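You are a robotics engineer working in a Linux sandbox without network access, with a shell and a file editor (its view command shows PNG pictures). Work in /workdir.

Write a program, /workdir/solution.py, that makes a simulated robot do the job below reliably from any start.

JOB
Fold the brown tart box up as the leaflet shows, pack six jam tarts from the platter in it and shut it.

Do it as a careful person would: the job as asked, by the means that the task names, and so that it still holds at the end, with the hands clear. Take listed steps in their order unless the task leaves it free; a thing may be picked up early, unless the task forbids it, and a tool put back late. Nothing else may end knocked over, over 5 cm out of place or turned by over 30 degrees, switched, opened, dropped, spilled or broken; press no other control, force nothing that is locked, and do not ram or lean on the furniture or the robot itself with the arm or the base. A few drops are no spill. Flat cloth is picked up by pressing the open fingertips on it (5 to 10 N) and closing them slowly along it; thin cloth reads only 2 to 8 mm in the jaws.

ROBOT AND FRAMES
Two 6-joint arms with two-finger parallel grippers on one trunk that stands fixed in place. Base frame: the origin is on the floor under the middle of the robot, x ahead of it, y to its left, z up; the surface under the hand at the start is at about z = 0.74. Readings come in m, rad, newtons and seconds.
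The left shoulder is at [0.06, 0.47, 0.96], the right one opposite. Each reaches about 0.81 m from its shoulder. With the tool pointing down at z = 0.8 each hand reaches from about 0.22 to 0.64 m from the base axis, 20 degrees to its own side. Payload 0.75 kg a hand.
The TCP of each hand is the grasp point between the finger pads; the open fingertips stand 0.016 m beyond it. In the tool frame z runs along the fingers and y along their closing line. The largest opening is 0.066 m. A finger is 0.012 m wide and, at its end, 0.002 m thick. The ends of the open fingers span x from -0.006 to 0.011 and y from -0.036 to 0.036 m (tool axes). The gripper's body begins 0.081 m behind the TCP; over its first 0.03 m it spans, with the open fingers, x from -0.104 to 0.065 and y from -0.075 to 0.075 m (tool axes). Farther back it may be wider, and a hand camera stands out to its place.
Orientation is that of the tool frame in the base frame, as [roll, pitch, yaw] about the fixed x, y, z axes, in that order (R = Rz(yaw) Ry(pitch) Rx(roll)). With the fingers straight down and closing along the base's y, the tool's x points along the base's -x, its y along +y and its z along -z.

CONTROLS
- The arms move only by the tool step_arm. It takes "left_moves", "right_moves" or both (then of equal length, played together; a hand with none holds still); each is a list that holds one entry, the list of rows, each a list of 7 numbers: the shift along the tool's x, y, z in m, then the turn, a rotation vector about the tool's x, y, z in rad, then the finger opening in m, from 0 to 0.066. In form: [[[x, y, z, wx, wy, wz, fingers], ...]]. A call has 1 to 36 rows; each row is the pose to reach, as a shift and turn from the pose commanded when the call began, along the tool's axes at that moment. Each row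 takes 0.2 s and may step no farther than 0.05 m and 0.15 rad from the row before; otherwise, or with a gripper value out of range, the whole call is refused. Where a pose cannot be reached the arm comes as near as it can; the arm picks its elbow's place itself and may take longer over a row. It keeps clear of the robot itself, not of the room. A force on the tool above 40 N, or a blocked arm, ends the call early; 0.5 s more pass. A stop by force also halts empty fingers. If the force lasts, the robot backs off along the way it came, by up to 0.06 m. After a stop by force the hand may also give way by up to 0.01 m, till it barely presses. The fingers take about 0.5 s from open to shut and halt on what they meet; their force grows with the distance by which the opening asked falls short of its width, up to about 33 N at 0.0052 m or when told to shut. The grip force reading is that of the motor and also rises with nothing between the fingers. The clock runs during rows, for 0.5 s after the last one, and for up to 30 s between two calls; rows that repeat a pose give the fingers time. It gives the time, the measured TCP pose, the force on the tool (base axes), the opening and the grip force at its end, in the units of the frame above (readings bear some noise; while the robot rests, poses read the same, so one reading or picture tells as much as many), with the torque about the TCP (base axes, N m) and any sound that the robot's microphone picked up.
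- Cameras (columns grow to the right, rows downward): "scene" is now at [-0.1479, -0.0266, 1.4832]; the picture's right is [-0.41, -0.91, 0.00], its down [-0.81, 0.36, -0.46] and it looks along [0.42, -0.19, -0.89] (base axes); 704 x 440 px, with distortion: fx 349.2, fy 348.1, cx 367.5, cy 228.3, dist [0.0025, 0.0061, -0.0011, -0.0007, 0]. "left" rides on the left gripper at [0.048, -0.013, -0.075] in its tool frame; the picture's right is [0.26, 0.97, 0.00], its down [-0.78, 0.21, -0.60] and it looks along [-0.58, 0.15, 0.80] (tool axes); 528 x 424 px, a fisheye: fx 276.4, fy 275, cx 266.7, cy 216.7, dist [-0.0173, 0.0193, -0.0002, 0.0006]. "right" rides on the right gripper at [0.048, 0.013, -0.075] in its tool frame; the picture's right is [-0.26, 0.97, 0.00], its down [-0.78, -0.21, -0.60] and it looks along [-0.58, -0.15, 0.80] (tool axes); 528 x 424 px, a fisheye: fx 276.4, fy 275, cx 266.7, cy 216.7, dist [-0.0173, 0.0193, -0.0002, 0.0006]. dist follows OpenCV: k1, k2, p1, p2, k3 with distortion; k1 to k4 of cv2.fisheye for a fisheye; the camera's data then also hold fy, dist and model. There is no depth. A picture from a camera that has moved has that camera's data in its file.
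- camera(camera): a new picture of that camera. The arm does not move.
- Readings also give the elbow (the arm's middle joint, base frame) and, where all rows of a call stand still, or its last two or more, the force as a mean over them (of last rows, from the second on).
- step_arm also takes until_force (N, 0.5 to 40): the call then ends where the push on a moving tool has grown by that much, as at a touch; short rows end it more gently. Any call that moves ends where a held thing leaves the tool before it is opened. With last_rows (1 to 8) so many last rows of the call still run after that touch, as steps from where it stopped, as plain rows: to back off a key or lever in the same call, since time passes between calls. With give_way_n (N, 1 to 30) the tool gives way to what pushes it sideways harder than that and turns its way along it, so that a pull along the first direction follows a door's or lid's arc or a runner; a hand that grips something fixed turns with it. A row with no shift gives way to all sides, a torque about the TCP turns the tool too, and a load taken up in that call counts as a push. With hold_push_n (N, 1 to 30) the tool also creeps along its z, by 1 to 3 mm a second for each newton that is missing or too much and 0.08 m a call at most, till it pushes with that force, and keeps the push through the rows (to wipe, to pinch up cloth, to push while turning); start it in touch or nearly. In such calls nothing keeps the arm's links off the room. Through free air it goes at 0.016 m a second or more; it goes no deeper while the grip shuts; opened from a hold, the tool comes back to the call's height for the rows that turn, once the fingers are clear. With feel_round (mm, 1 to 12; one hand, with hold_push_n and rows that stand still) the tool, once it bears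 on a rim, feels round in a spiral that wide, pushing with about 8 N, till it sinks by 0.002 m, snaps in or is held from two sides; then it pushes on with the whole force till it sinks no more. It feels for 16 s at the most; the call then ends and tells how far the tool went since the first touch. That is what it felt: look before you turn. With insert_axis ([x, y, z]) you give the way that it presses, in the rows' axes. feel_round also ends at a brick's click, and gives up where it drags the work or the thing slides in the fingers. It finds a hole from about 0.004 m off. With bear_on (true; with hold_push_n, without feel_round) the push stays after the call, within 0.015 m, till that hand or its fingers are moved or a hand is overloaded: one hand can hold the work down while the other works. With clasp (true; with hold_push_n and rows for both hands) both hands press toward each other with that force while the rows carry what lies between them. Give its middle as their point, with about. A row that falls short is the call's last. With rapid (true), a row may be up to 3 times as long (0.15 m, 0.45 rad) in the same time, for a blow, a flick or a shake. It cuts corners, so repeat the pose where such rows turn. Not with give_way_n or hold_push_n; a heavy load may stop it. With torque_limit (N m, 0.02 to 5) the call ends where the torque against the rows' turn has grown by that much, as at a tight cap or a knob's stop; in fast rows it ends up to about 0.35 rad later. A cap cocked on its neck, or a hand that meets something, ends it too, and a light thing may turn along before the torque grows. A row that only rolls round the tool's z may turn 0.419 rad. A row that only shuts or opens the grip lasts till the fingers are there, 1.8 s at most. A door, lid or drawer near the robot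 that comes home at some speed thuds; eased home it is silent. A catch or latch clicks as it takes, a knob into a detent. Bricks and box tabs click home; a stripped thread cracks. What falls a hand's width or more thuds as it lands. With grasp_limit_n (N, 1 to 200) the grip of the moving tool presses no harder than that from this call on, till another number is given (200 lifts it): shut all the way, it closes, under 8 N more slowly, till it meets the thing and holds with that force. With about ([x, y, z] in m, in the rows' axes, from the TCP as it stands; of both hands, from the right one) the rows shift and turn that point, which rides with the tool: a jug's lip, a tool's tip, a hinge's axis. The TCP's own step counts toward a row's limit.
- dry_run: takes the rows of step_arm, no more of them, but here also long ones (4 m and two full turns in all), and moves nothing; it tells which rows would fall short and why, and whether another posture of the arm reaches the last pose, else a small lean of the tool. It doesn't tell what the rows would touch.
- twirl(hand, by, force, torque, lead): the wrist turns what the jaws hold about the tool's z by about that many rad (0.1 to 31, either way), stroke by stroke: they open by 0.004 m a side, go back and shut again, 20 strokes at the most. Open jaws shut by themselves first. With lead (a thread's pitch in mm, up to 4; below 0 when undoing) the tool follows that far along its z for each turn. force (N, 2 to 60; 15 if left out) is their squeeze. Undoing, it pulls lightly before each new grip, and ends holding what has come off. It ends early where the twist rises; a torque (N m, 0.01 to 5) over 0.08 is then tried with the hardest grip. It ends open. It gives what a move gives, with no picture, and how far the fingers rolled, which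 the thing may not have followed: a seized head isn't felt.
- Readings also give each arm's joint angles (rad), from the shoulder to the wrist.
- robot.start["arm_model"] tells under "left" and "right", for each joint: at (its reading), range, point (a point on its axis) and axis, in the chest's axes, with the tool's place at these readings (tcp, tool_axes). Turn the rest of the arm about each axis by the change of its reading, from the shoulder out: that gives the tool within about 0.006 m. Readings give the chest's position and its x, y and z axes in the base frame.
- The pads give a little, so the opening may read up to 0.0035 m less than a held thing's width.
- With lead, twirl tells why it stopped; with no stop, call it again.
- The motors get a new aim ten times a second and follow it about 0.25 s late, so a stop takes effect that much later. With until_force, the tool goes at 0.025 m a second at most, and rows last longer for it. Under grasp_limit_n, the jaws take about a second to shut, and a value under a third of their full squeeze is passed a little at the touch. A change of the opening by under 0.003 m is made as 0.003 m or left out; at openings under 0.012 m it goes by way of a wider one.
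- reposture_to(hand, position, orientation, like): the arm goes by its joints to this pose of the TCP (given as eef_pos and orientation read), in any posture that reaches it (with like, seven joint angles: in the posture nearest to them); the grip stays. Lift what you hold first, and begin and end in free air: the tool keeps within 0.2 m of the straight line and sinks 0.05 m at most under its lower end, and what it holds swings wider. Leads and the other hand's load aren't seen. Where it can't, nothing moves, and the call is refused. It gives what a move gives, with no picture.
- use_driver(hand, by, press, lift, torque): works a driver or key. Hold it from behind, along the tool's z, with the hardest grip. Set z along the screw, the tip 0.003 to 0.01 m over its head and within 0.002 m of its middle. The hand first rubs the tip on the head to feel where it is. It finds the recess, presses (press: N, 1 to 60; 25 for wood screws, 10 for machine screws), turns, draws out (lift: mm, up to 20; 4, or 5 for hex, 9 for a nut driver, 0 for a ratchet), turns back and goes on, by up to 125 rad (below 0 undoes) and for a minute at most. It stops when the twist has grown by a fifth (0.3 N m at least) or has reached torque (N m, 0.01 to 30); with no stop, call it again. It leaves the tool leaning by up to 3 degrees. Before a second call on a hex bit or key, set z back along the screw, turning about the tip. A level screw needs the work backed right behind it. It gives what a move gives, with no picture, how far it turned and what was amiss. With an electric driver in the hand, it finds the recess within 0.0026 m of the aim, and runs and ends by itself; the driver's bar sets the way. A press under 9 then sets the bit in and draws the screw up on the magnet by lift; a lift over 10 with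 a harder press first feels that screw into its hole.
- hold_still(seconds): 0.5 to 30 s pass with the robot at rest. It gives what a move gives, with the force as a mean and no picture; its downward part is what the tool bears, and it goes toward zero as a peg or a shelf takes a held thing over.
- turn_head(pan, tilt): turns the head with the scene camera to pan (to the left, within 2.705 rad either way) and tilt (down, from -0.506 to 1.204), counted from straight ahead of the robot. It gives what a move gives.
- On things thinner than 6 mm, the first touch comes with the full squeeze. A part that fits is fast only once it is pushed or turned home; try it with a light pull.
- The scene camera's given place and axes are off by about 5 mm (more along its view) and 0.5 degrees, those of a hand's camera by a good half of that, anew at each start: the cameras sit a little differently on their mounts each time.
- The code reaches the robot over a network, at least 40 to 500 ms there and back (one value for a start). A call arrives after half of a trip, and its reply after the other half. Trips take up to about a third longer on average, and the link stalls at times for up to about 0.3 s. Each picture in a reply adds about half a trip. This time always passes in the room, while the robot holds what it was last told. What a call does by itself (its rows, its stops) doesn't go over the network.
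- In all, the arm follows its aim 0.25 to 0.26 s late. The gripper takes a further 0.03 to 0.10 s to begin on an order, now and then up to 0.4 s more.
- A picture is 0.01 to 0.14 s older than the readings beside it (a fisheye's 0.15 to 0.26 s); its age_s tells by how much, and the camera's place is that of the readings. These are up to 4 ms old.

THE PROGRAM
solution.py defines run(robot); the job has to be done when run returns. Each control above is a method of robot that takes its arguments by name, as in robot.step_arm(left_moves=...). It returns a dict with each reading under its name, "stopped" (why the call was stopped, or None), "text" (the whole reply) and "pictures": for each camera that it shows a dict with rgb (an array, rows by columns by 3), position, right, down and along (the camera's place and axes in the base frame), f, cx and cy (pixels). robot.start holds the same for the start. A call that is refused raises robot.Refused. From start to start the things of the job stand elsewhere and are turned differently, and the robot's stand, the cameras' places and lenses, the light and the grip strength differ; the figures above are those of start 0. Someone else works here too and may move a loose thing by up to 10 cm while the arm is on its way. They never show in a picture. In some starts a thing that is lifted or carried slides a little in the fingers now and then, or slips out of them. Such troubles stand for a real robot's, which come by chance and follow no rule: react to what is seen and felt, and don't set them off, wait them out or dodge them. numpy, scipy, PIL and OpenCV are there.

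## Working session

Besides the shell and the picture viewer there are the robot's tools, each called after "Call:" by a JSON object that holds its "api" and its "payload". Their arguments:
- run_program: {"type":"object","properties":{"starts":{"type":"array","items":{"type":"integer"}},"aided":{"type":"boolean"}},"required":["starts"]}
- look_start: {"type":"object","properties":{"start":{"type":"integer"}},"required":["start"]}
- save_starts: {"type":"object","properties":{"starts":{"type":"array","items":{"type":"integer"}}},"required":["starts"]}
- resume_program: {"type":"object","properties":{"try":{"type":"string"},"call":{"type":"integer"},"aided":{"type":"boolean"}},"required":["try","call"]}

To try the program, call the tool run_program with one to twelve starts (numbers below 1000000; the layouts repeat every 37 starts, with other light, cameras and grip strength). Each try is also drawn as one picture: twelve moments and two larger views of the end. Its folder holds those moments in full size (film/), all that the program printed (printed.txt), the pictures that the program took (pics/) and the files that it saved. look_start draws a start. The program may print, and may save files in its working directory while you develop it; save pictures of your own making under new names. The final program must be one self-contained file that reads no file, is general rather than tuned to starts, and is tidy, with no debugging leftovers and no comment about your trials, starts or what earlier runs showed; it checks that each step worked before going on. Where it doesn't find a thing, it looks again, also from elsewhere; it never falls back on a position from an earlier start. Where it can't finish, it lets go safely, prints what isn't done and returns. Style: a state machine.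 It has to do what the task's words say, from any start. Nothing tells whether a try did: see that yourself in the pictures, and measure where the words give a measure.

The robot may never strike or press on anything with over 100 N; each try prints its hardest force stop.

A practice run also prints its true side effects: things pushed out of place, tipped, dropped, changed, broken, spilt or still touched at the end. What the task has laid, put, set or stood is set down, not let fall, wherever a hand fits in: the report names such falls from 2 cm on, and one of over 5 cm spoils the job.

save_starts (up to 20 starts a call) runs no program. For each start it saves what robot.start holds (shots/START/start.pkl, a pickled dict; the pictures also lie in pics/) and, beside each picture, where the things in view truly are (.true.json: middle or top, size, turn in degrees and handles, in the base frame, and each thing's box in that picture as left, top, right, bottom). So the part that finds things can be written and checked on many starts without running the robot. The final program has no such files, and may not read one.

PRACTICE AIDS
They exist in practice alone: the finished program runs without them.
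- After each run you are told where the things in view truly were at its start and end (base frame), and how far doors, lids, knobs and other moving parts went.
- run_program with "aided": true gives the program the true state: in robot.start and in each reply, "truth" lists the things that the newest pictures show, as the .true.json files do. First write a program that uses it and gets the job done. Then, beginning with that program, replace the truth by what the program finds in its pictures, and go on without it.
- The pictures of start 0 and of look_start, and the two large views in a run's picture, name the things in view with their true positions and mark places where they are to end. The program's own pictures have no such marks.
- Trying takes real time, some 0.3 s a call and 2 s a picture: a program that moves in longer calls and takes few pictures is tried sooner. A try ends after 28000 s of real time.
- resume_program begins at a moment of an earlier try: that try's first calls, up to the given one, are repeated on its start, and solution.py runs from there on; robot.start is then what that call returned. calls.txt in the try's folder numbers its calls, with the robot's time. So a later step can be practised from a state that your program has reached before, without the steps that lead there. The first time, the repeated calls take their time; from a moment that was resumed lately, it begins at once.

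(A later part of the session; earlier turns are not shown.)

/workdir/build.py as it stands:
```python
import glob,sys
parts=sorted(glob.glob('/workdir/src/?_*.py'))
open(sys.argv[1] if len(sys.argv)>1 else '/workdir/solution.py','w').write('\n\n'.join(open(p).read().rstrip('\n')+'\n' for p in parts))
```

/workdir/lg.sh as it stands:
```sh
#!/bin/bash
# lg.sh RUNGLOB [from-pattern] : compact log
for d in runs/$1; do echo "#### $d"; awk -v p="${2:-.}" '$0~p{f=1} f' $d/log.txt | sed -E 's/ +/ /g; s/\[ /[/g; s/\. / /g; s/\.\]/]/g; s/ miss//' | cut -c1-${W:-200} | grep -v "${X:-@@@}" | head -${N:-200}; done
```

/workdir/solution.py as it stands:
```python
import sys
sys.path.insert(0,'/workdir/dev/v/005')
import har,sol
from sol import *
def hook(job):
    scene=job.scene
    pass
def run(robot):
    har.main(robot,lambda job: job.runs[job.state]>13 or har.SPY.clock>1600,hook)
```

View /workdir/runs/141_start3/film.png

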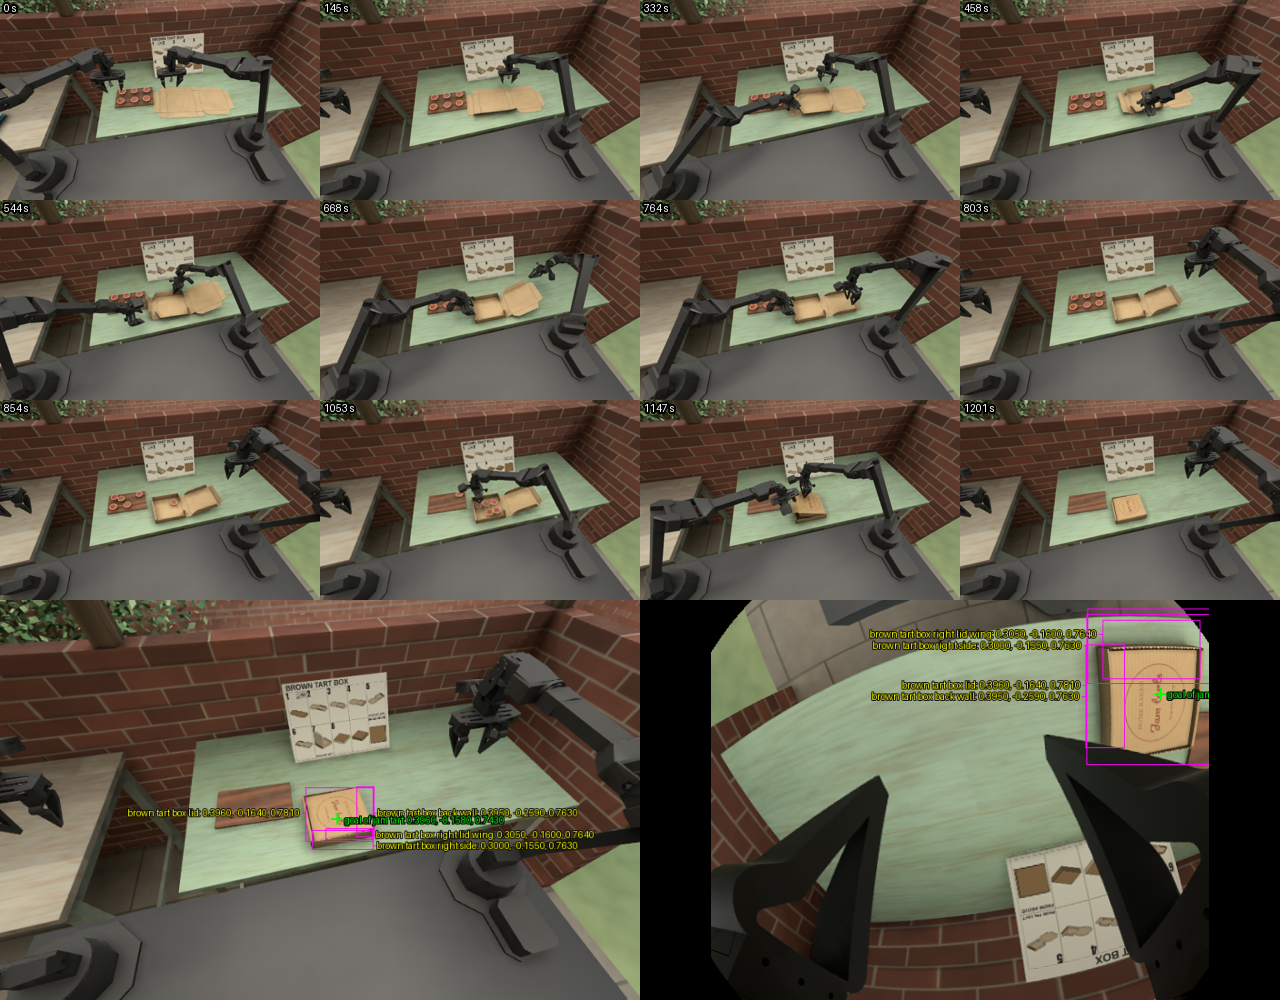

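```bash
cd /workdir; ./lg.sh "141_start3" "== pack_tarts" | grep -v "== place_tart\|> spot_tart" | cut -c1-150 | awk '/move_tart$/{n++} n<3 || n>9 || !/ do /' | head -120
```

```text
#### runs/141_start3
 454 784.4 == pack_tarts
 455 788.6 do l lift_off 1341 [-0.3 -0.7 0.8] w 65.8/64 sq 0 F [3 -4 -1]
 455 788.6 == count_tarts
 458 802.3 fit s [100] at [402.2 -157.3 -0.9] err [2.2 -0.3 0.1] fro89 top85 inn94 bac17/16 fla48/48 fs89 ffe89 fbe89/89 fw91/93 ns89/89 nfe89 nbe86/8
 459 802.3 > move_tart
 461 809.4 < spot_tart [487.5 30.2 750 ] [484 30 761]
 462 811.2 do r move_tart 2428 [-1.6 0.2 -2.8] w 65.8/66 sq 0 F [-2 -1 2]
 464 813.7 do r move_tart 2429 [-0.4 -1.8 -1.8] w 65.8/66 sq 0 F [-2 -2 2]
 465 817.5 do r move_tart 2430 [-0 -0.7 -2.1] w 41.3/0 sq 3 F [-2 -1 3]
 466 821.0 do r move_tart 2433 [-1.5 -0.9 -0.6] w 41.5/0 sq 4 F [-0 1 1]
 467 822.5 do r move_tart 2435 [0.6 -0.9 -0.8] w 41.5/0 sq 4 F [-2 -2 1]
 468 825.0 do r move_tart 2438 [0.5 -0.4 1.4] w 58.5/58 sq 0 F [0 0 -2]
 469 825.0 < spot_tart [439.9 -212.1 743 ] [438 -212 754]
 469 825.0 > move_tart
 472 834.7 < spot_tart [577.1 112.7 750 ] [575 113 761]
 473 836.4 do l move_tart 2428 [-0.2 0.1 -0.3] w 65.8/66 sq 0 F [2 -2 1]
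 474 837.8 do l move_tart 2429 [-0.1 0.1 0.3] w 65.8/66 sq 0 F [0 0 2]
 475 843.9 do l move_tart 2430 [-1 2.4 -4.2] w 0.0/0 sq 0 F [-2 1 1]
 475 843.9 PRINT Trying again, as a tart slipped from the fingers.
 479 848.6 fit s [100] at [401.9 -156.6 -1 ] err [1.9 0.4 -0 ] fro89/89 top85/85 inn94/94 bac17 fla48/48 fs89 ffe89/90 fbe88 fw91 ns88 nfe89 nbe86 nw9
 479 848.6 == count_tarts
 481 853.7 fit s [100] at [402 -156.6 -1 ] err [2 0.4 -0 ] fro89 top85 inn94 bac17/16 fla48/48 fs89 ffe89 fbe88/89 fw91/93 ns88/89 nfe89 nbe86/87 nw92
 482 853.7 > move_tart
 484 860.4 < spot_tart [557.5 154.4 750 ] [555 152 761]
 493 877.9 < spot_tart [372 -104.9 743 ] [370 -106 754]
 493 877.9 > move_tart
 496 887.7 < spot_tart [371.8 -106.2 743 ] [370 -106 754]
 504 902.7 < spot_tart [365.6 -209.6 743 ] [364 -210 754]
 504 902.7 > move_tart
 507 910.3 < spot_tart [579.8 200.8 750 ] [579 199 761]
 515 927.6 < spot_tart [371.8 -104.6 743 ] [369 -106 754]
 515 927.6 > move_tart
 518 937.4 < spot_tart [372.1 -106.3 743 ] [369 -106 754]
 526 951.6 < spot_tart [437.4 -155.6 743 ] [435 -155 754]
 526 951.6 > move_tart
 529 960.0 < spot_tart [489.2 115 750 ] [488 113 761]
 540 979.2 < spot_tart [372.1 -108.3 743 ] [370 -110 754]
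 540 979.2 > move_tart
 543 989.1 < spot_tart [371.8 -110.5 743 ] [370 -110 754]
 551 1002.8 < spot_tart [363.7 -154.8 743 ] [362 -155 754]
 551 1002.8 > move_tart
 554 1010.7 < spot_tart [493.8 208.1 750 ] [492 207 761]
 563 1027.8 < spot_tart [373.2 -107.2 743 ] [371 -109 754]
 563 1027.8 > move_tart
 566 1037.4 < spot_tart [372.7 -109.5 743 ] [371 -109 754]
 567 1039.0 do r move_tart 2428 [-0.7 -0.9 -0.5] w 65.5/66 sq 0 F [0 1 0]
 570 1042.6 do r move_tart 2429 [-1.2 -0.4 -1.3] w 65.5/66 sq 0 F [-1 1 1]
 571 1046.7 do r move_tart 2430 [-2.7 -1.5 -3 ] w 40.0/0 sq 4 F [-0 -1 2]
 572 1048.8 do r move_tart 2433 [-1.9 -3.4 -2.4] w 40.0/0 sq 4 F [-2 -2 1]
 573 1050.3 do r move_tart 2435 [-1.2 -1.9 -0.7] w 40.0/0 sq 4 F [-0 -0 1]
 574 1052.8 do r move_tart 2438 [-0.8 0.2 2 ] w 58.0/58 sq 0 F [-0 0 -2]
 575 1052.8 < spot_tart [439.9 -99.6 743 ] [438 -99 754]
 575 1052.8 > move_tart
 578 1062.2 < spot_tart [568.7 23.2 750 ] [567 21 761]
 579 1063.8 do l move_tart 2428 [0.1 -0.1 0.3] w 66.0/66 sq 0 F [0 -1 1]
 580 1065.1 do l move_tart 2429 [-0.3 -0.5 -0.3] w 66.0/66 sq 0 F [-5 5 1]
 581 1069.2 do l move_tart 2430 [2.7 -0.4 0.3] w 41.0/0 sq 3 F [-3 2 1]
 582 1071.5 do l move_tart 2433 [-2.6 -0.4 -0.3] w 41.8/0 sq 5 F [0 -1 2]
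 583 1073.0 do l move_tart 2435 [-0.6 0.1 0 ] w 41.8/0 sq 5 F [-3 3 2]
 584 1076.0 do l move_tart 2438 [0.1 0.3 0.7] w 57.8/58 sq 0 F [0 0 -2]
 585 1076.0 < spot_tart [477.2 15.9 750 ] [475 14 761]
 585 1076.0 > move_tart
 587 1078.0 < spot_tart [476.9 16 750 ] [475 14 761]
 588 1079.7 do l move_tart 2428 [0.2 -0.1 -1.1] w 65.8/66 sq 0 F [1 -1 1]
 592 1084.5 do l move_tart 2429 [-1.8 0.8 -1.5] w 65.8/66 sq 0 F [-1 2 2]
 593 1088.1 do l move_tart 2430 [-1.6 1.3 -2 ] w 41.3/0 sq 10 F [-1 0 2]
 594 1091.0 do l move_tart 2433 [-3.7 0.4 -3 ] w 41.5/0 sq 5 F [-0 1 2]
 595 1092.5 do l move_tart 2435 [0.4 0.8 0 ] w 41.5/0 sq 4 F [-5 6 1]
 596 1096.4 do l move_tart 2438 [0.2 0.1 0.9] w 58.5/58 sq 0 F [0 0 -2]
 597 1096.4 < spot_tart [370.7 -104.9 743 ] [368 -106 754]
 597 1096.4 == count_tarts
 599 1102.0 fit s [100] at [402 -157 -1] err [2 0 -0] fro89 top85 inn94 bac17/16 fla49/48 fs89 ffe89 fbe88/89 fw91/93 ns88/89 nfe89 nbe86/87 nw92/94
 600 1102.0 == shut_lid
 600 1102.0 > hold_box_down
 603 1108.6 fit sl [100 98] at [402.2 -157.9 -0.8] err [2.2 -0.9 0.2] fro89/89 top84/85 inn94/94 bac17 fla49/48 fs89/89 ffe88 fbe88 fw91 ns88/89 nfe88
 604 1111.2 do l hold_box_down 1765 [-1 -0.3 -0.2] w 66.0/64 sq 0 F [-3 4 1]
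 606 1114.0 do l hold_box_down 1766 [-0.2 0.8 0.3] w 66.0/64 sq 0 F [-1 2 19]
 606 1114.0 > swing_lid_over
 609 1119.8 fit sr [100 37] at [402.1 -157.3 -0.9] err [2.1 -0.3 0.1] fro89/89 top84/85 inn94/94 bac17 fla49/48 fs89 ffe88 fbe88 fw91/93 ns88/89 nfe88
 609 1119.8 fit s [100] at [402 -157.2 -0.9] err [2 -0.2 0.1] fro89/89 top84/85 inn94/94 bac17 fla49/48 fs89 ffe88 fbe88 fw91/93 ns88/89 nfe88 nbe86 n
 610 1122.6 do r swing_lid_over 2232 [-0.8 0.5 0.3] w 23.8/24 sq 0 F [-0 -0 2]
 615 1133.4 do r swing_lid_over 2236 [-0.8 0.8 1.1] w 23.8/24 sq 0 F [-3 -3 2]
 616 1135.7 do l lift_off 1341 [1.5 0.1 -0.1] w 66.0/64 sq 0 F [3 -3 -2]
 617 1137.3 do r swing_lid_over 2238 [0.5 -0.2 0.8] w 23.8/24 sq 0 F [-2 -1 1]
 621 1147.3 fit sl [94 83] at [402.5 -157.7 -0.8] err [2.5 0.3 0.2] fro89/89 top84/85 inn94/94 bac91/91 lid69/69 fla50/48 fs89/89 ffe88 fbe88 fw91/93 
 622 1150.0 do l swing_lid_over 2243 [0.3 0.5 -0.2] w 40.0/40 sq 0 F [-2 5 -0]
 623 1151.5 do l swing_lid_over 2244 [-0.6 -0.4 0.2] w 40.0/40 sq 0 F [1 -1 2]
 624 1153.0 do r swing_lid_over 2245 [0.8 -1.3 -0.9] w 23.8/24 sq 0 F [5 3 -1]
 626 1156.7 do r swing_lid_over 2249 [0.6 -0.4 -1 ] w 59.7/60 sq 0 F [-2 -1 1]
 630 1161.2 do r swing_lid_over 2250 [-0.2 0 -0.7] w 59.7/60 sq 0 F [-3 -1 0]
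 630 1161.2 > tuck_flap
 631 1163.1 do l tuck_flap 2260 [4 4.7 -1.6] w 40.3/40 sq 1 F [-4 8 2]
 632 1164.6 do l tuck_flap 2260 [8.9 7.9 -1.7] w 40.5/40 sq 2 F [-1 7 1]
 633 1165.9 do l tuck_flap 2260 [13.7 10.3 -1.5] w 40.8/40 sq 2 F [-3 11 2]
 634 1167.3 do l tuck_flap 2260 [18.6 12.4 -1.6] w 40.8/40 sq 2 F [-1 9 3]
 635 1169.6 do l tuck_flap 2262 [22.2 15.1 -0.5] w 40.8/40 sq 3 F [2 6 4]
 635 1169.6 < tuck_flap True
 635 1169.6 > press_lid_home
 636 1171.8 do l press_lid_home 2270 [1 0.2 0.2] w 40.0/40 sq 0 F [3 -6 -1]
 637 1174.1 do l press_lid_home 2271 [0.4 3.7 -6.8] w 40.3/40 sq 2 F [1 -2 9]
 638 1176.2 do l press_lid_home 2272 [0.4 0.5 0.2] w 40.0/40 sq 0 F [2 -5 -1]
 639 1178.3 do r shut_lid 2641 [0.2 -0.4 1.1] w 59.7/60 sq 0 F [-0 -0 -2]
 639 1178.3 == check_lid
 644 1189.5 fit s [100] at [398.6 -158.8 -0.8] err None fro89 top84 inn94 bac88/87 lid89/95* fla90 fs89 ffe88 fbe88 fw91 ns88/89 nfe88 nbe86 nw92/93
 647 1195.0 fit sl [100 91] at [399.1 -157 -1 ] err None fro89/89 top84/85 inn94/94 bac87/87 lid91/95 fla90/85* fs90/89 ffe88 fbe88 fw91/92 ns88/89 nf
 648 1201.0 END
```

```bash
cd /workdir; ls; wc -l src/*.py; cat mk.py; cat lg.sh; ls runs | tail -8
```

```text
build.py
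dev
lg.sh
mk.py
pics
runs
shots
solution.py
src
start0
t
   122 src/a_geometry.py
   131 src/b_box.py
   110 src/c_pictures.py
    86 src/d_things.py
   326 src/e_estimate.py
   221 src/f_motion.py
   113 src/g_room.py
   221 src/h_holds.py
   138 src/i_scene.py
   146 src/j_placing.py
   272 src/k_tray.py
   177 src/l_front.py
   200 src/m_lid.py
   164 src/n_tarts.py
   268 src/o_machine.py
  2695 total
"""python mk.py ['until expr'] ['hook code'] : writes a practice solution.py that runs the present sources under the harness"""
import glob,os,sys,shutil
n=len(glob.glob('/workdir/dev/v/*'));d='/workdir/dev/v/%03d'%n;os.makedirs(d)
os.system('python /workdir/build.py %s/sol.py'%d);[shutil.copy(f,d) for f in ['/workdir/dev/har.py']+glob.glob('/workdir/dev/x[0-9]*.py')]
until=sys.argv[1] if len(sys.argv)>1 and sys.argv[1] else 'False';hook=sys.argv[2] if len(sys.argv)>2 else 'pass'
open('/workdir/solution.py','w').write('import sys\nsys.path.insert(0,%r)\nimport har,sol\nfrom sol import *\ndef hook(job):\n    scene=job.scene\n    %s\ndef run(robot):\n    har.main(robot,lambda job: %s,hook)\n'%(d,hook.replace('\n','\n    '),until));print(d)
#!/bin/bash
# lg.sh RUNGLOB [from-pattern] : compact log
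for d in runs/$1; do echo "#### $d"; awk -v p="${2:-.}" '$0~p{f=1} f' $d/log.txt | sed -E 's/ +/ /g; s/\[ /[/g; s/\. / /g; s/\.\]/]/g; s/ miss//' | cut -c1-${W:-200} | grep -v "${X:-@@@}" | head -${N:-200}; done
137_start3
138_start5
139_start5
140_start5
141_start14
141_start27
141_start3
141_start9
```

```bash
cd /workdir; cat src/a_geometry.py src/b_box.py src/f_motion.py
```

```text
import copy
import itertools

import cv2
import numpy as np
from scipy.linalg import block_diag
from scipy.spatial import cKDTree
from scipy.spatial.transform import Rotation

# ---------------------------------------------------------------- geometry

MM = 0.001
DEG = np.pi / 180
EX, EY, EZ = np.eye(3)
TABLE_Z = 0.74


def unit(v):
    v = np.asarray(v, float)
    return v / (np.linalg.norm(v, axis=-1, keepdims=True) + 1e-12)


def cross(a, b):
    a, b = np.asarray(a), np.asarray(b)
    return a[..., [1, 2, 0]] * b[..., [2, 0, 1]] - a[..., [2, 0, 1]] * b[..., [1, 2, 0]]


def rot(vector):
    return cv2.Rodrigues(np.asarray(vector, float))[0]


def rotvec(matrix):
    return Rotation.from_matrix(matrix).as_rotvec()


def rot_y(a):
    c, s = np.cos(a), np.sin(a)
    return np.array([[c, 0, s], [0, 1.0, 0], [-s, 0, c]])


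def rot_z(a):
    c, s = np.cos(a), np.sin(a)
    return np.array([[c, -s, 0], [s, c, 0], [0, 0, 1.0]])


def wrap(angle, period=2 * np.pi):
    return (angle + period / 2) % period - period / 2


def tool_axes(along, closing):
    """Tool orientation with the fingers along one vector, closing along another."""
    z = unit(along)
    y = unit(closing - z * (z @ closing))
    return np.column_stack([cross(y, z), y, z])


DOWN = tool_axes(-EZ, EY)

# ---------------------------------------------------------------- arm kinematics

HANDS = ("left", "right")
SIDE = {"left": 1.0, "right": -1.0}
OTHER = {"left": "right", "right": "left"}
JOINT_MIN = np.array([-3.05, -1.81, 0.30, -3.05, -1.83, -3.05])
JOINT_MAX = np.array([3.05, 1.22, 3.10, 3.05, 2.19, 3.05])
UPPER_ARM = np.array([0.0595, 0.0, 0.3])
FOREARM = 0.3
WRIST_TO_TCP = 0.1998


def shoulder(hand):
    return np.array([0.06, 0.47 * SIDE[hand], 0.96])


def chain(hand, q):
    """TCP position and axes, then a point on each joint's axis and that axis."""
    k, top = -SIDE[hand], shoulder(hand)
    r0 = rot_z(k * q[0])
    r2 = r0 @ rot_y(q[1] + q[2])
    elbow = top + r0 @ rot_y(q[1]) @ UPPER_ARM
    wrist = elbow + r2[:, 2] * FOREARM
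    r3 = r2 @ rot_z(k * q[3])
    r5 = r3 @ rot_y(q[4]) @ rot_z(k * q[5])
    points = np.array([top, top, elbow, wrist, wrist, wrist])
    axes = np.array([k * EZ, r0[:, 1], r0[:, 1], k * r2[:, 2], r3[:, 1], k * r5[:, 2]])
    return wrist + r5[:, 2] * WRIST_TO_TCP, r5, points, axes


def forward(hand, q):
    return chain(hand, q)[:2]


def inverse(hand, position, axes, like=None):
    """Joint angles for a pose, with the wrist bent downward; they run on from `like` without a jump."""
    k = -SIDE[hand]
    w = position - axes[:, 2] * WRIST_TO_TCP - shoulder(hand)
    a, crank = np.linalg.norm(UPPER_ARM), np.arctan2(UPPER_ARM[0], UPPER_ARM[2])
    bend = np.arccos(np.clip((w @ w - a * a - FOREARM ** 2) / (2 * a * FOREARM), -1, 1))
    yaw = np.arctan2(w[1], w[0])
    q1 = (np.arctan2(np.hypot(w[0], w[1]), w[2]) - crank
          - np.arctan2(FOREARM * np.sin(bend), a + FOREARM * np.cos(bend)))
    q2 = bend + crank
    m = (rot_z(yaw) @ rot_y(q1 + q2)).T @ axes
    q = np.array([k * yaw, q1, q2, k * np.arctan2(m[1, 2], m[0, 2]), np.arccos(np.clip(m[2, 2], -1, 1)),
                  k * np.arctan2(m[2, 1], -m[2, 0])])
    return q if like is None else like + wrap(q - like)


def joint_margin(q):
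    return min((q - JOINT_MIN).min(), (JOINT_MAX - q).min())


def gravity_torque(hand, q):
    """Rough torque of the links' weight about each joint."""
    _, axes, points, joint_axes = chain(hand, q)
    masses = ((0.8, (points[1] + points[2]) / 2, 2), (0.9, 0.4 * points[2] + 0.6 * points[3], 3),
              (0.9, points[3] + 0.09 * axes[:, 2], 6))
    torque = np.zeros(6)
    for mass, centre, joints in masses:
        torque[:joints] += (cross(centre - points, -9.8 * mass * EZ) * joint_axes).sum(1)[:joints]
    return torque

# ---------------------------------------------------------------- the box
# Box frame: origin in the middle of the floor panel, halfway through the card;
# y points to the front wall, z up.  "Far" is the +x side, "near" the -x side.

HALF_CARD = 1.5 * MM
SIDE_X, EAR_Y, FRONT_Y, TOP_Y, INNER_Y = 96.5, 98.2, 101.7, 144.7, 151.5
BACK_Y, LID_Y, FLAP_Y, WING_X = -101.6, -145.0, -338.5, 91.8
SIDES = {1: "far", -1: "near"}


class Hull:
    """The convex hull of an outline."""

    def __init__(self, outline):
        corners = cv2.convexHull(outline.astype(np.float32))[:, 0].astype(float)
        self.inward = unit(np.roll(corners, -1, 0) - corners)[:, ::-1] * [-1, 1]
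        self.offset = (corners * self.inward).sum(1)

    def depth(self, points):
        """How far 2-D points lie within it."""
        return (points @ self.inward.T - self.offset).min(-1)


class Panel:
    """A stiff piece of the blank.  The outline is in mm, as it lies flat."""

    def __init__(self, parent, pivot, axis, outline, creases):
        self.parent = parent
        self.pivot = np.array([*pivot, 0.0]) * MM
        self.axis = np.array([*axis, 0.0])
        self.outline = np.array(outline, float) * MM
        self.creases = creases          # sides of the outline that are not cut edges
        self.hull = Hull(self.outline)


def make_panels():
    def both(half):
        return half + [(-x, y) for x, y in reversed(half)]

    panels = {
        "floor": Panel(None, (0, 0), (1, 0), both([(SIDE_X, FRONT_Y), (SIDE_X, BACK_Y)]), (0, 1, 2, 3)),
        "front": Panel("floor", (0, FRONT_Y), (1, 0), both([(98.5, TOP_Y), (98.5, FRONT_Y)]), (1, 3)),
        "top": Panel("front", (0, TOP_Y), (1, 0), both([(94, INNER_Y), (94, TOP_Y)]), (1, 3)),
        "inner": Panel("top", (0, INNER_Y), (1, 0), both(
            [(37, 192.8), (39, 195.8), (67, 195.8), (69, 192.8), (91.3, 192.8), (94, INNER_Y)]), (5,)),
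        "back": Panel("floor", (0, BACK_Y), (-1, 0), both([(SIDE_X, BACK_Y), (SIDE_X, LID_Y)]), (1, 3)),
        "lid": Panel("back", (0, LID_Y), (-1, 0), both([(WING_X, LID_Y), (WING_X, FLAP_Y)]), (0, 1, 2, 3)),
        "flap": Panel("lid", (0, FLAP_Y), (-1, 0), both([(87.6, FLAP_Y), (75.6, -373.8)]), (3,)),
    }
    for s, name in SIDES.items():
        def half(parent, pivot, axis, outline, creases):
            return Panel(parent, (s * pivot[0], pivot[1]), axis, [(s * x, y) for x, y in outline], creases)

        side = name + " side"
        panels[side] = half("floor", (SIDE_X, 0), (0, -s), [
            (SIDE_X, EAR_Y), (140, EAR_Y), (140, -EAR_Y), (SIDE_X, -EAR_Y)], (0, 2, 3))
        panels[name + " front ear"] = half(side, (119, EAR_Y), (1, 0), [
            (100, EAR_Y), (100, 154.3), (128, 154.3), (138.1, 134.3), (138.1, EAR_Y)], (4,))
        panels[name + " back ear"] = half(side, (119, -EAR_Y), (-1, 0), [
            (100, -EAR_Y), (100, -149.6), (128, -149.6), (138.1, -129.4), (138.1, -EAR_Y)], (4,))
        panels[name + " wing"] = half("lid", (WING_X, -240), (0, -s), [
            (WING_X, -151), (102.4, -154.5), (111.9, -162.9), (127.3, -189), (127.3, -318.7),
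            (WING_X, -333)], (5,))
    return panels


PANELS = make_panels()
NAMES = list(PANELS)
FOLDS = NAMES[1:]
SLOTS = [np.array([(s * 35, 92.8), (s * 71.5, 92.8), (s * 71.5, 97.2), (s * 35, 97.2)]) * MM for s in (1, -1)]


def table_frame(place):
    """The origin and axes of a thing that lies on the table at (x, y, yaw)."""
    return np.array([place[0], place[1], TABLE_Z]), rot_z(place[2])


def panel_poses(frame, angles):
    """For each panel the (R, t) that takes its flat coordinates to the base frame; angles are in degrees."""
    poses = {"floor": (frame[1], frame[0] + HALF_CARD * EZ)}
    for name in FOLDS:
        panel = PANELS[name]
        r, t = poses[panel.parent]
        turn = rot(panel.axis * angles.get(name, 0.0) * DEG)
        poses[name] = (r @ turn, t + r @ (panel.pivot - turn @ panel.pivot))
    return poses


def carried_by(fold):
    """The panels that turn with a fold."""
    names = [fold]
    for name in FOLDS:
        names += [name] * (PANELS[name].parent in names)
    return names


def sample_edges():
    """Points along all edges: panel, edge number, fold (0 on a cut edge), flat position and outward normal."""
    rings = [(name, p.outline, p.creases, 1) for name, p in PANELS.items()]
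    rings += [("floor", slot, (), -1) for slot in SLOTS]
    rows, edge = [], 0
    for name, outline, creases, sense in rings:
        following = np.roll(outline, -1, 0)
        sense *= np.sign((outline[:, 0] * following[:, 1] - outline[:, 1] * following[:, 0]).sum())
        folds = [fold for fold in FOLDS if name in (fold, PANELS[fold].parent)]
        for i, (a, b) in enumerate(zip(outline, following)):
            length, middle = np.linalg.norm(b - a), np.r_[(a + b) / 2, 0]
            if length < 4.2 * MM:
                continue
            fold = min(folds, key=lambda f: abs(cross(PANELS[f].axis, middle - PANELS[f].pivot)[2]))
            normal = sense * unit(b - a)[::-1] * [1, -1]
            count = max(1, int(length / ((9 if i in creases else 5) * MM)))
            rows += [(NAMES.index(name), edge, NAMES.index(fold) * (i in creases),
                      *(a + (b - a) * (k + 0.5) / count), 0, *normal, 0) for k in range(count)]
            edge += 1
    rows = np.array(rows)
    return (*rows[:, :3].T.astype(int), rows[:, 3:6], rows[:, 6:9])


EDGE_PANEL, EDGE_NUMBER, EDGE_FOLD, EDGE_POINT, EDGE_NORMAL = sample_edges()


def first_hit(poses, eye, directions):
    """For rays from the eye, the distance to the nearest panel's face."""
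    best = np.full(len(directions), np.inf)
    for name, (r, t) in poses.items():
        start, d = (eye - t) @ r, directions @ r
        reach = (np.sign(start[2]) * HALF_CARD - start[2]) / (d[:, 2] + 1e-12)
        hit = (reach > 0) & (reach < best) & (PANELS[name].hull.depth(start[:2] + d[:, :2] * reach[:, None]) > 0)
        best[hit] = reach[hit]
    return best
# ---------------------------------------------------------------- moving the arms

OPEN = 0.066
TIP = 0.016                                 # the fingertips beyond the TCP
SAG = np.array([0, 0.145, 0.13, 0.65, 0.5, 0]) * DEG            # per N m of weight
GIVE = np.array([0.6, 0.145, 0.13, 0.65, 0.5, 2.5]) * DEG       # per N m of load
PLAY = np.array([0.3, 0.22, 0.28, 0.13, 0.12, 0.28]) * DEG      # half the dead band of friction
PLAY_BY_LOAD = np.array([0, 0.065, 0.05, 0, 0, 0]) * DEG
MOST_ROWS = 36


class Trouble(Exception):
    """A step didn't work."""


class Slip(Trouble):
    """Fingertips slid off what they pressed on."""


def follow(hand, q, poses):
    """The joints for poses in a row, from a posture on; None where one is out of reach."""
    result = []
    for position, axes in poses:
        q = inverse(hand, position, axes, q)
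        if joint_margin(q) < 0:
            return None
        result.append(q)
    return result


def line(start, end, step=0.03, turn=0.1):
    """Poses along a straight line between two poses, without the first."""
    (p0, r0), (p1, r1) = start, end
    spin = rotvec(r0.T @ r1)
    count = max(1, int(np.ceil(max(np.linalg.norm(p1 - p0) / step, np.linalg.norm(spin) / turn) - 1e-6)))
    return [(p0 + (p1 - p0) * k / count, r0 @ rot(spin * k / count)) for k in range(1, count + 1)]


def swing(hand, start, end):
    """Joints along a straight line between two postures, without the first."""
    poses = [forward(hand, start + (end - start) * t) for t in np.linspace(0, 1, 13)]
    pace = max(max(np.linalg.norm(b[0] - a[0]) / 0.042, np.linalg.norm(rotvec(a[1].T @ b[1])) / 0.13)
               for a, b in zip(poses, poses[1:]))
    count = max(1, int(np.ceil(max(12 * pace, abs(end - start).max() / 0.2))))
    return [start + (end - start) * k / count for k in range(1, count + 1)]


class Arm:
    """What is known of one arm: readings, the pose it aims at, and the command that gets it there."""

    def __init__(self, hand, estimate, reply):
        self.hand, self.estimate = hand, estimate
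        self.read(reply)
        self.grip = OPEN
        self.slack = np.zeros(6)        # where the joints stand in their dead bands
        self.bias = np.zeros(6)         # what the model of sag and friction misses here
        self.aim = self.joints.copy()
        self.command = self.joints - SAG * gravity_torque(hand, self.joints)

    def read(self, reply):
        hand = self.hand
        self.tool_reading = (np.array(reply[hand + "_eef_pos"]),
                             Rotation.from_euler("xyz", reply[hand + "_orientation"]).as_matrix())
        rough = np.delete(reply[hand + "_joint angles"], 2)
        fine = inverse(hand, *self.tool_reading, rough)
        self.joints = fine if abs(fine - rough).max() < 0.005 else rough
        self.force = np.array(reply.get(hand + "_mean force", reply[hand + "_ft_force"]))
        self.torque = np.array(reply[hand + "_torque"])
        self.width = reply[hand + "_grip_width"]
        self.squeeze = reply[hand + "_gripper_force"]

    @property
    def true_joints(self):
        return self.estimate.true_joints(self.hand, self.joints)

    @property
    def pose(self):
        """Where the TCP truly is."""
        return forward(self.hand, self.true_joints)

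    @property
    def aimed_joints(self):
        return self.estimate.true_joints(self.hand, self.aim)

    @property
    def aimed_pose(self):
        return forward(self.hand, self.aimed_joints)

    def restart(self):
        """After a stop the robot takes the place it has got to as its command."""
        self.aim, self.slack = self.joints.copy(), np.zeros(6)
        self.command = self.joints - SAG * gravity_torque(self.hand, self.joints) + self.bias

    def commands(self, path):
        """Commands, with sag and friction made up for, for a list of (true joints, opening, push)."""
        result, last = [], self.command
        for q, grip, push in path:
            aim = self.estimate.reading_for(self.hand, q)
            load = gravity_torque(self.hand, aim)
            band = PLAY + PLAY_BY_LOAD * abs(load)
            if np.isscalar(push) and push:
                self.slack *= 0.7
            else:
                self.slack = np.clip(self.slack + 8 * (aim - self.aim), -band, band)
            self.bias *= np.exp(-abs(aim - self.aim).max() / 0.8)
            self.aim, self.grip = aim, self.grip if grip is None else float(np.clip(grip, 0, OPEN))
            tcp, tool, points, joint_axes = chain(self.hand, q)
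            effort = cross(joint_axes, tcp + TIP * tool[:, 2] - points) @ (-push * EZ if np.isscalar(push) else push)
            command = aim - SAG * load + GIVE * effort + self.slack + self.bias
            (p0, r0), (p1, r1) = forward(self.hand, last), forward(self.hand, command)
            count = int(max(np.linalg.norm(p1 - p0) / 0.046, np.linalg.norm(rotvec(r0.T @ r1)) / 0.14)) + 1
            result += [(last + (command - last) * k / count, self.grip) for k in range(1, count + 1)]
            last = command
        return result

    def correct(self):
        """Learns from how far the joints are off their aims; only for an arm that touches nothing."""
        error = self.aim - self.joints
        band = PLAY + PLAY_BY_LOAD * abs(gravity_torque(self.hand, self.aim))
        off = abs(error) > np.array([0.05, 0.05, 0.07, 0.15, 0.12, 0.25]) * DEG
        onward = self.slack * np.sign(error) > 0.8 * band
        self.bias = np.clip(self.bias + off * error * np.where(onward, 1.0, 0.5), -1.5 * DEG, 1.5 * DEG)
        self.slack = np.where(off, np.sign(error) * band, self.slack)

    def rows(self, commands):
        position, axes = forward(self.hand, self.command)
        result = []
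        for q, grip in commands:
            p, r = forward(self.hand, q)
            result.append([*map(float, axes.T @ (p - position)), *map(float, rotvec(axes.T @ r)), grip])
        self.command = commands[-1][0]
        return [result]


class Rig:
    """The robot: both arms, the cameras and the estimate that they feed."""

    def __init__(self, robot):
        self.robot = robot
        self.estimate = Estimate()
        self.arms = {hand: Arm(hand, self.estimate, robot.start) for hand in HANDS}
        self.heard = ""
        self.stops = 0
        table, card = bench_palette(Picture("scene", robot.start["pictures"]["scene"]))
        tables = {camera: bench_palette(Picture(camera, data))[0] for camera, data in robot.start["pictures"].items()}
        self.palettes = {camera: (own, own + card - table) for camera, own in tables.items()}

    def take(self, reply):
        for arm in self.arms.values():
            arm.read(reply)
        self.heard += reply["text"]
        return reply

    def play(self, paths, rest=0, **options):
        """Plays paths of one or both hands together.  Returns why the robot stopped, if it did."""
        paths = {hand: self.arms[hand].commands(path + path[-1:] * rest) for hand, path in paths.items()}
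        length = max(len(path) for path in paths.values())
        paths = {hand: path + path[-1:] * (length - len(path)) for hand, path in paths.items()}
        first = 0
        while first < length:
            count = self.rows_that_fit(paths, first, length)
            moves = {hand + "_moves": self.arms[hand].rows(path[first:first + count])
                     for hand, path in paths.items()}
            reply = self.take(self.robot.step_arm(**moves, **options))
            if reply["stopped"] or "out of reach" in reply["text"]:
                self.stops += 1
                for hand in HANDS if reply["stopped"] else paths:
                    self.arms[hand].restart()
                return reply["stopped"] or "out of reach"
            first += count
        return None

    @staticmethod
    def rows_that_fit(paths, first, length):
        count = min(MOST_ROWS, length - first)
        for hand, path in paths.items():
            start = forward(hand, path[first][0])[1]
            for k in range(count):
                if np.linalg.norm(rotvec(start.T @ forward(hand, path[first + k][0])[1])) > 2.5:
                    count = k
                    break
        return count

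    def settle(self, hand, within=0.8 * MM, tries=4):
        """Brings a free hand to its aim."""
        arm = self.arms[hand]
        for _ in range(tries):
            if np.linalg.norm(arm.pose[0] - arm.aimed_pose[0]) < within:
                return
            arm.correct()
            if self.play({hand: [(arm.aimed_joints, None, 0)]}, rest=1):
                return

    def reposture(self, hand, q):
        """Goes to a posture by the joints, which also makes the command known exactly."""
        arm = self.arms[hand]
        arm.bias[:] = 0
        command = arm.commands([(q, None, 0)])[-1][0]
        position, axes = forward(hand, command)
        self.take(self.robot.reposture_to(
            hand=hand, position=position.tolist(), like=np.insert(command, 2, 0).tolist(),
            orientation=Rotation.from_matrix(axes).as_euler("xyz").tolist()))
        arm.command = command

    def picture(self, camera):
        data = self.robot.camera(camera=camera)["pictures"][camera]
        if camera == "scene":
            picture = Picture(camera, data)
        else:
            arm = self.arms[camera]
            picture = Picture(camera, data, arm.joints, arm.tool_reading)
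        picture.sort_colours(self.palettes[camera])
        self.estimate.place_camera(picture)
        return picture

    def turn_head(self, toward):
        """Turns the scene camera to a spot on the table."""
        pan = float(np.arctan2(toward[1], toward[0] + 0.15))
        tilt = float(np.arctan2(0.74, np.hypot(toward[1], toward[0] + 0.15)))
        self.take(self.robot.turn_head(pan=pan, tilt=min(tilt, 1.2)))
```

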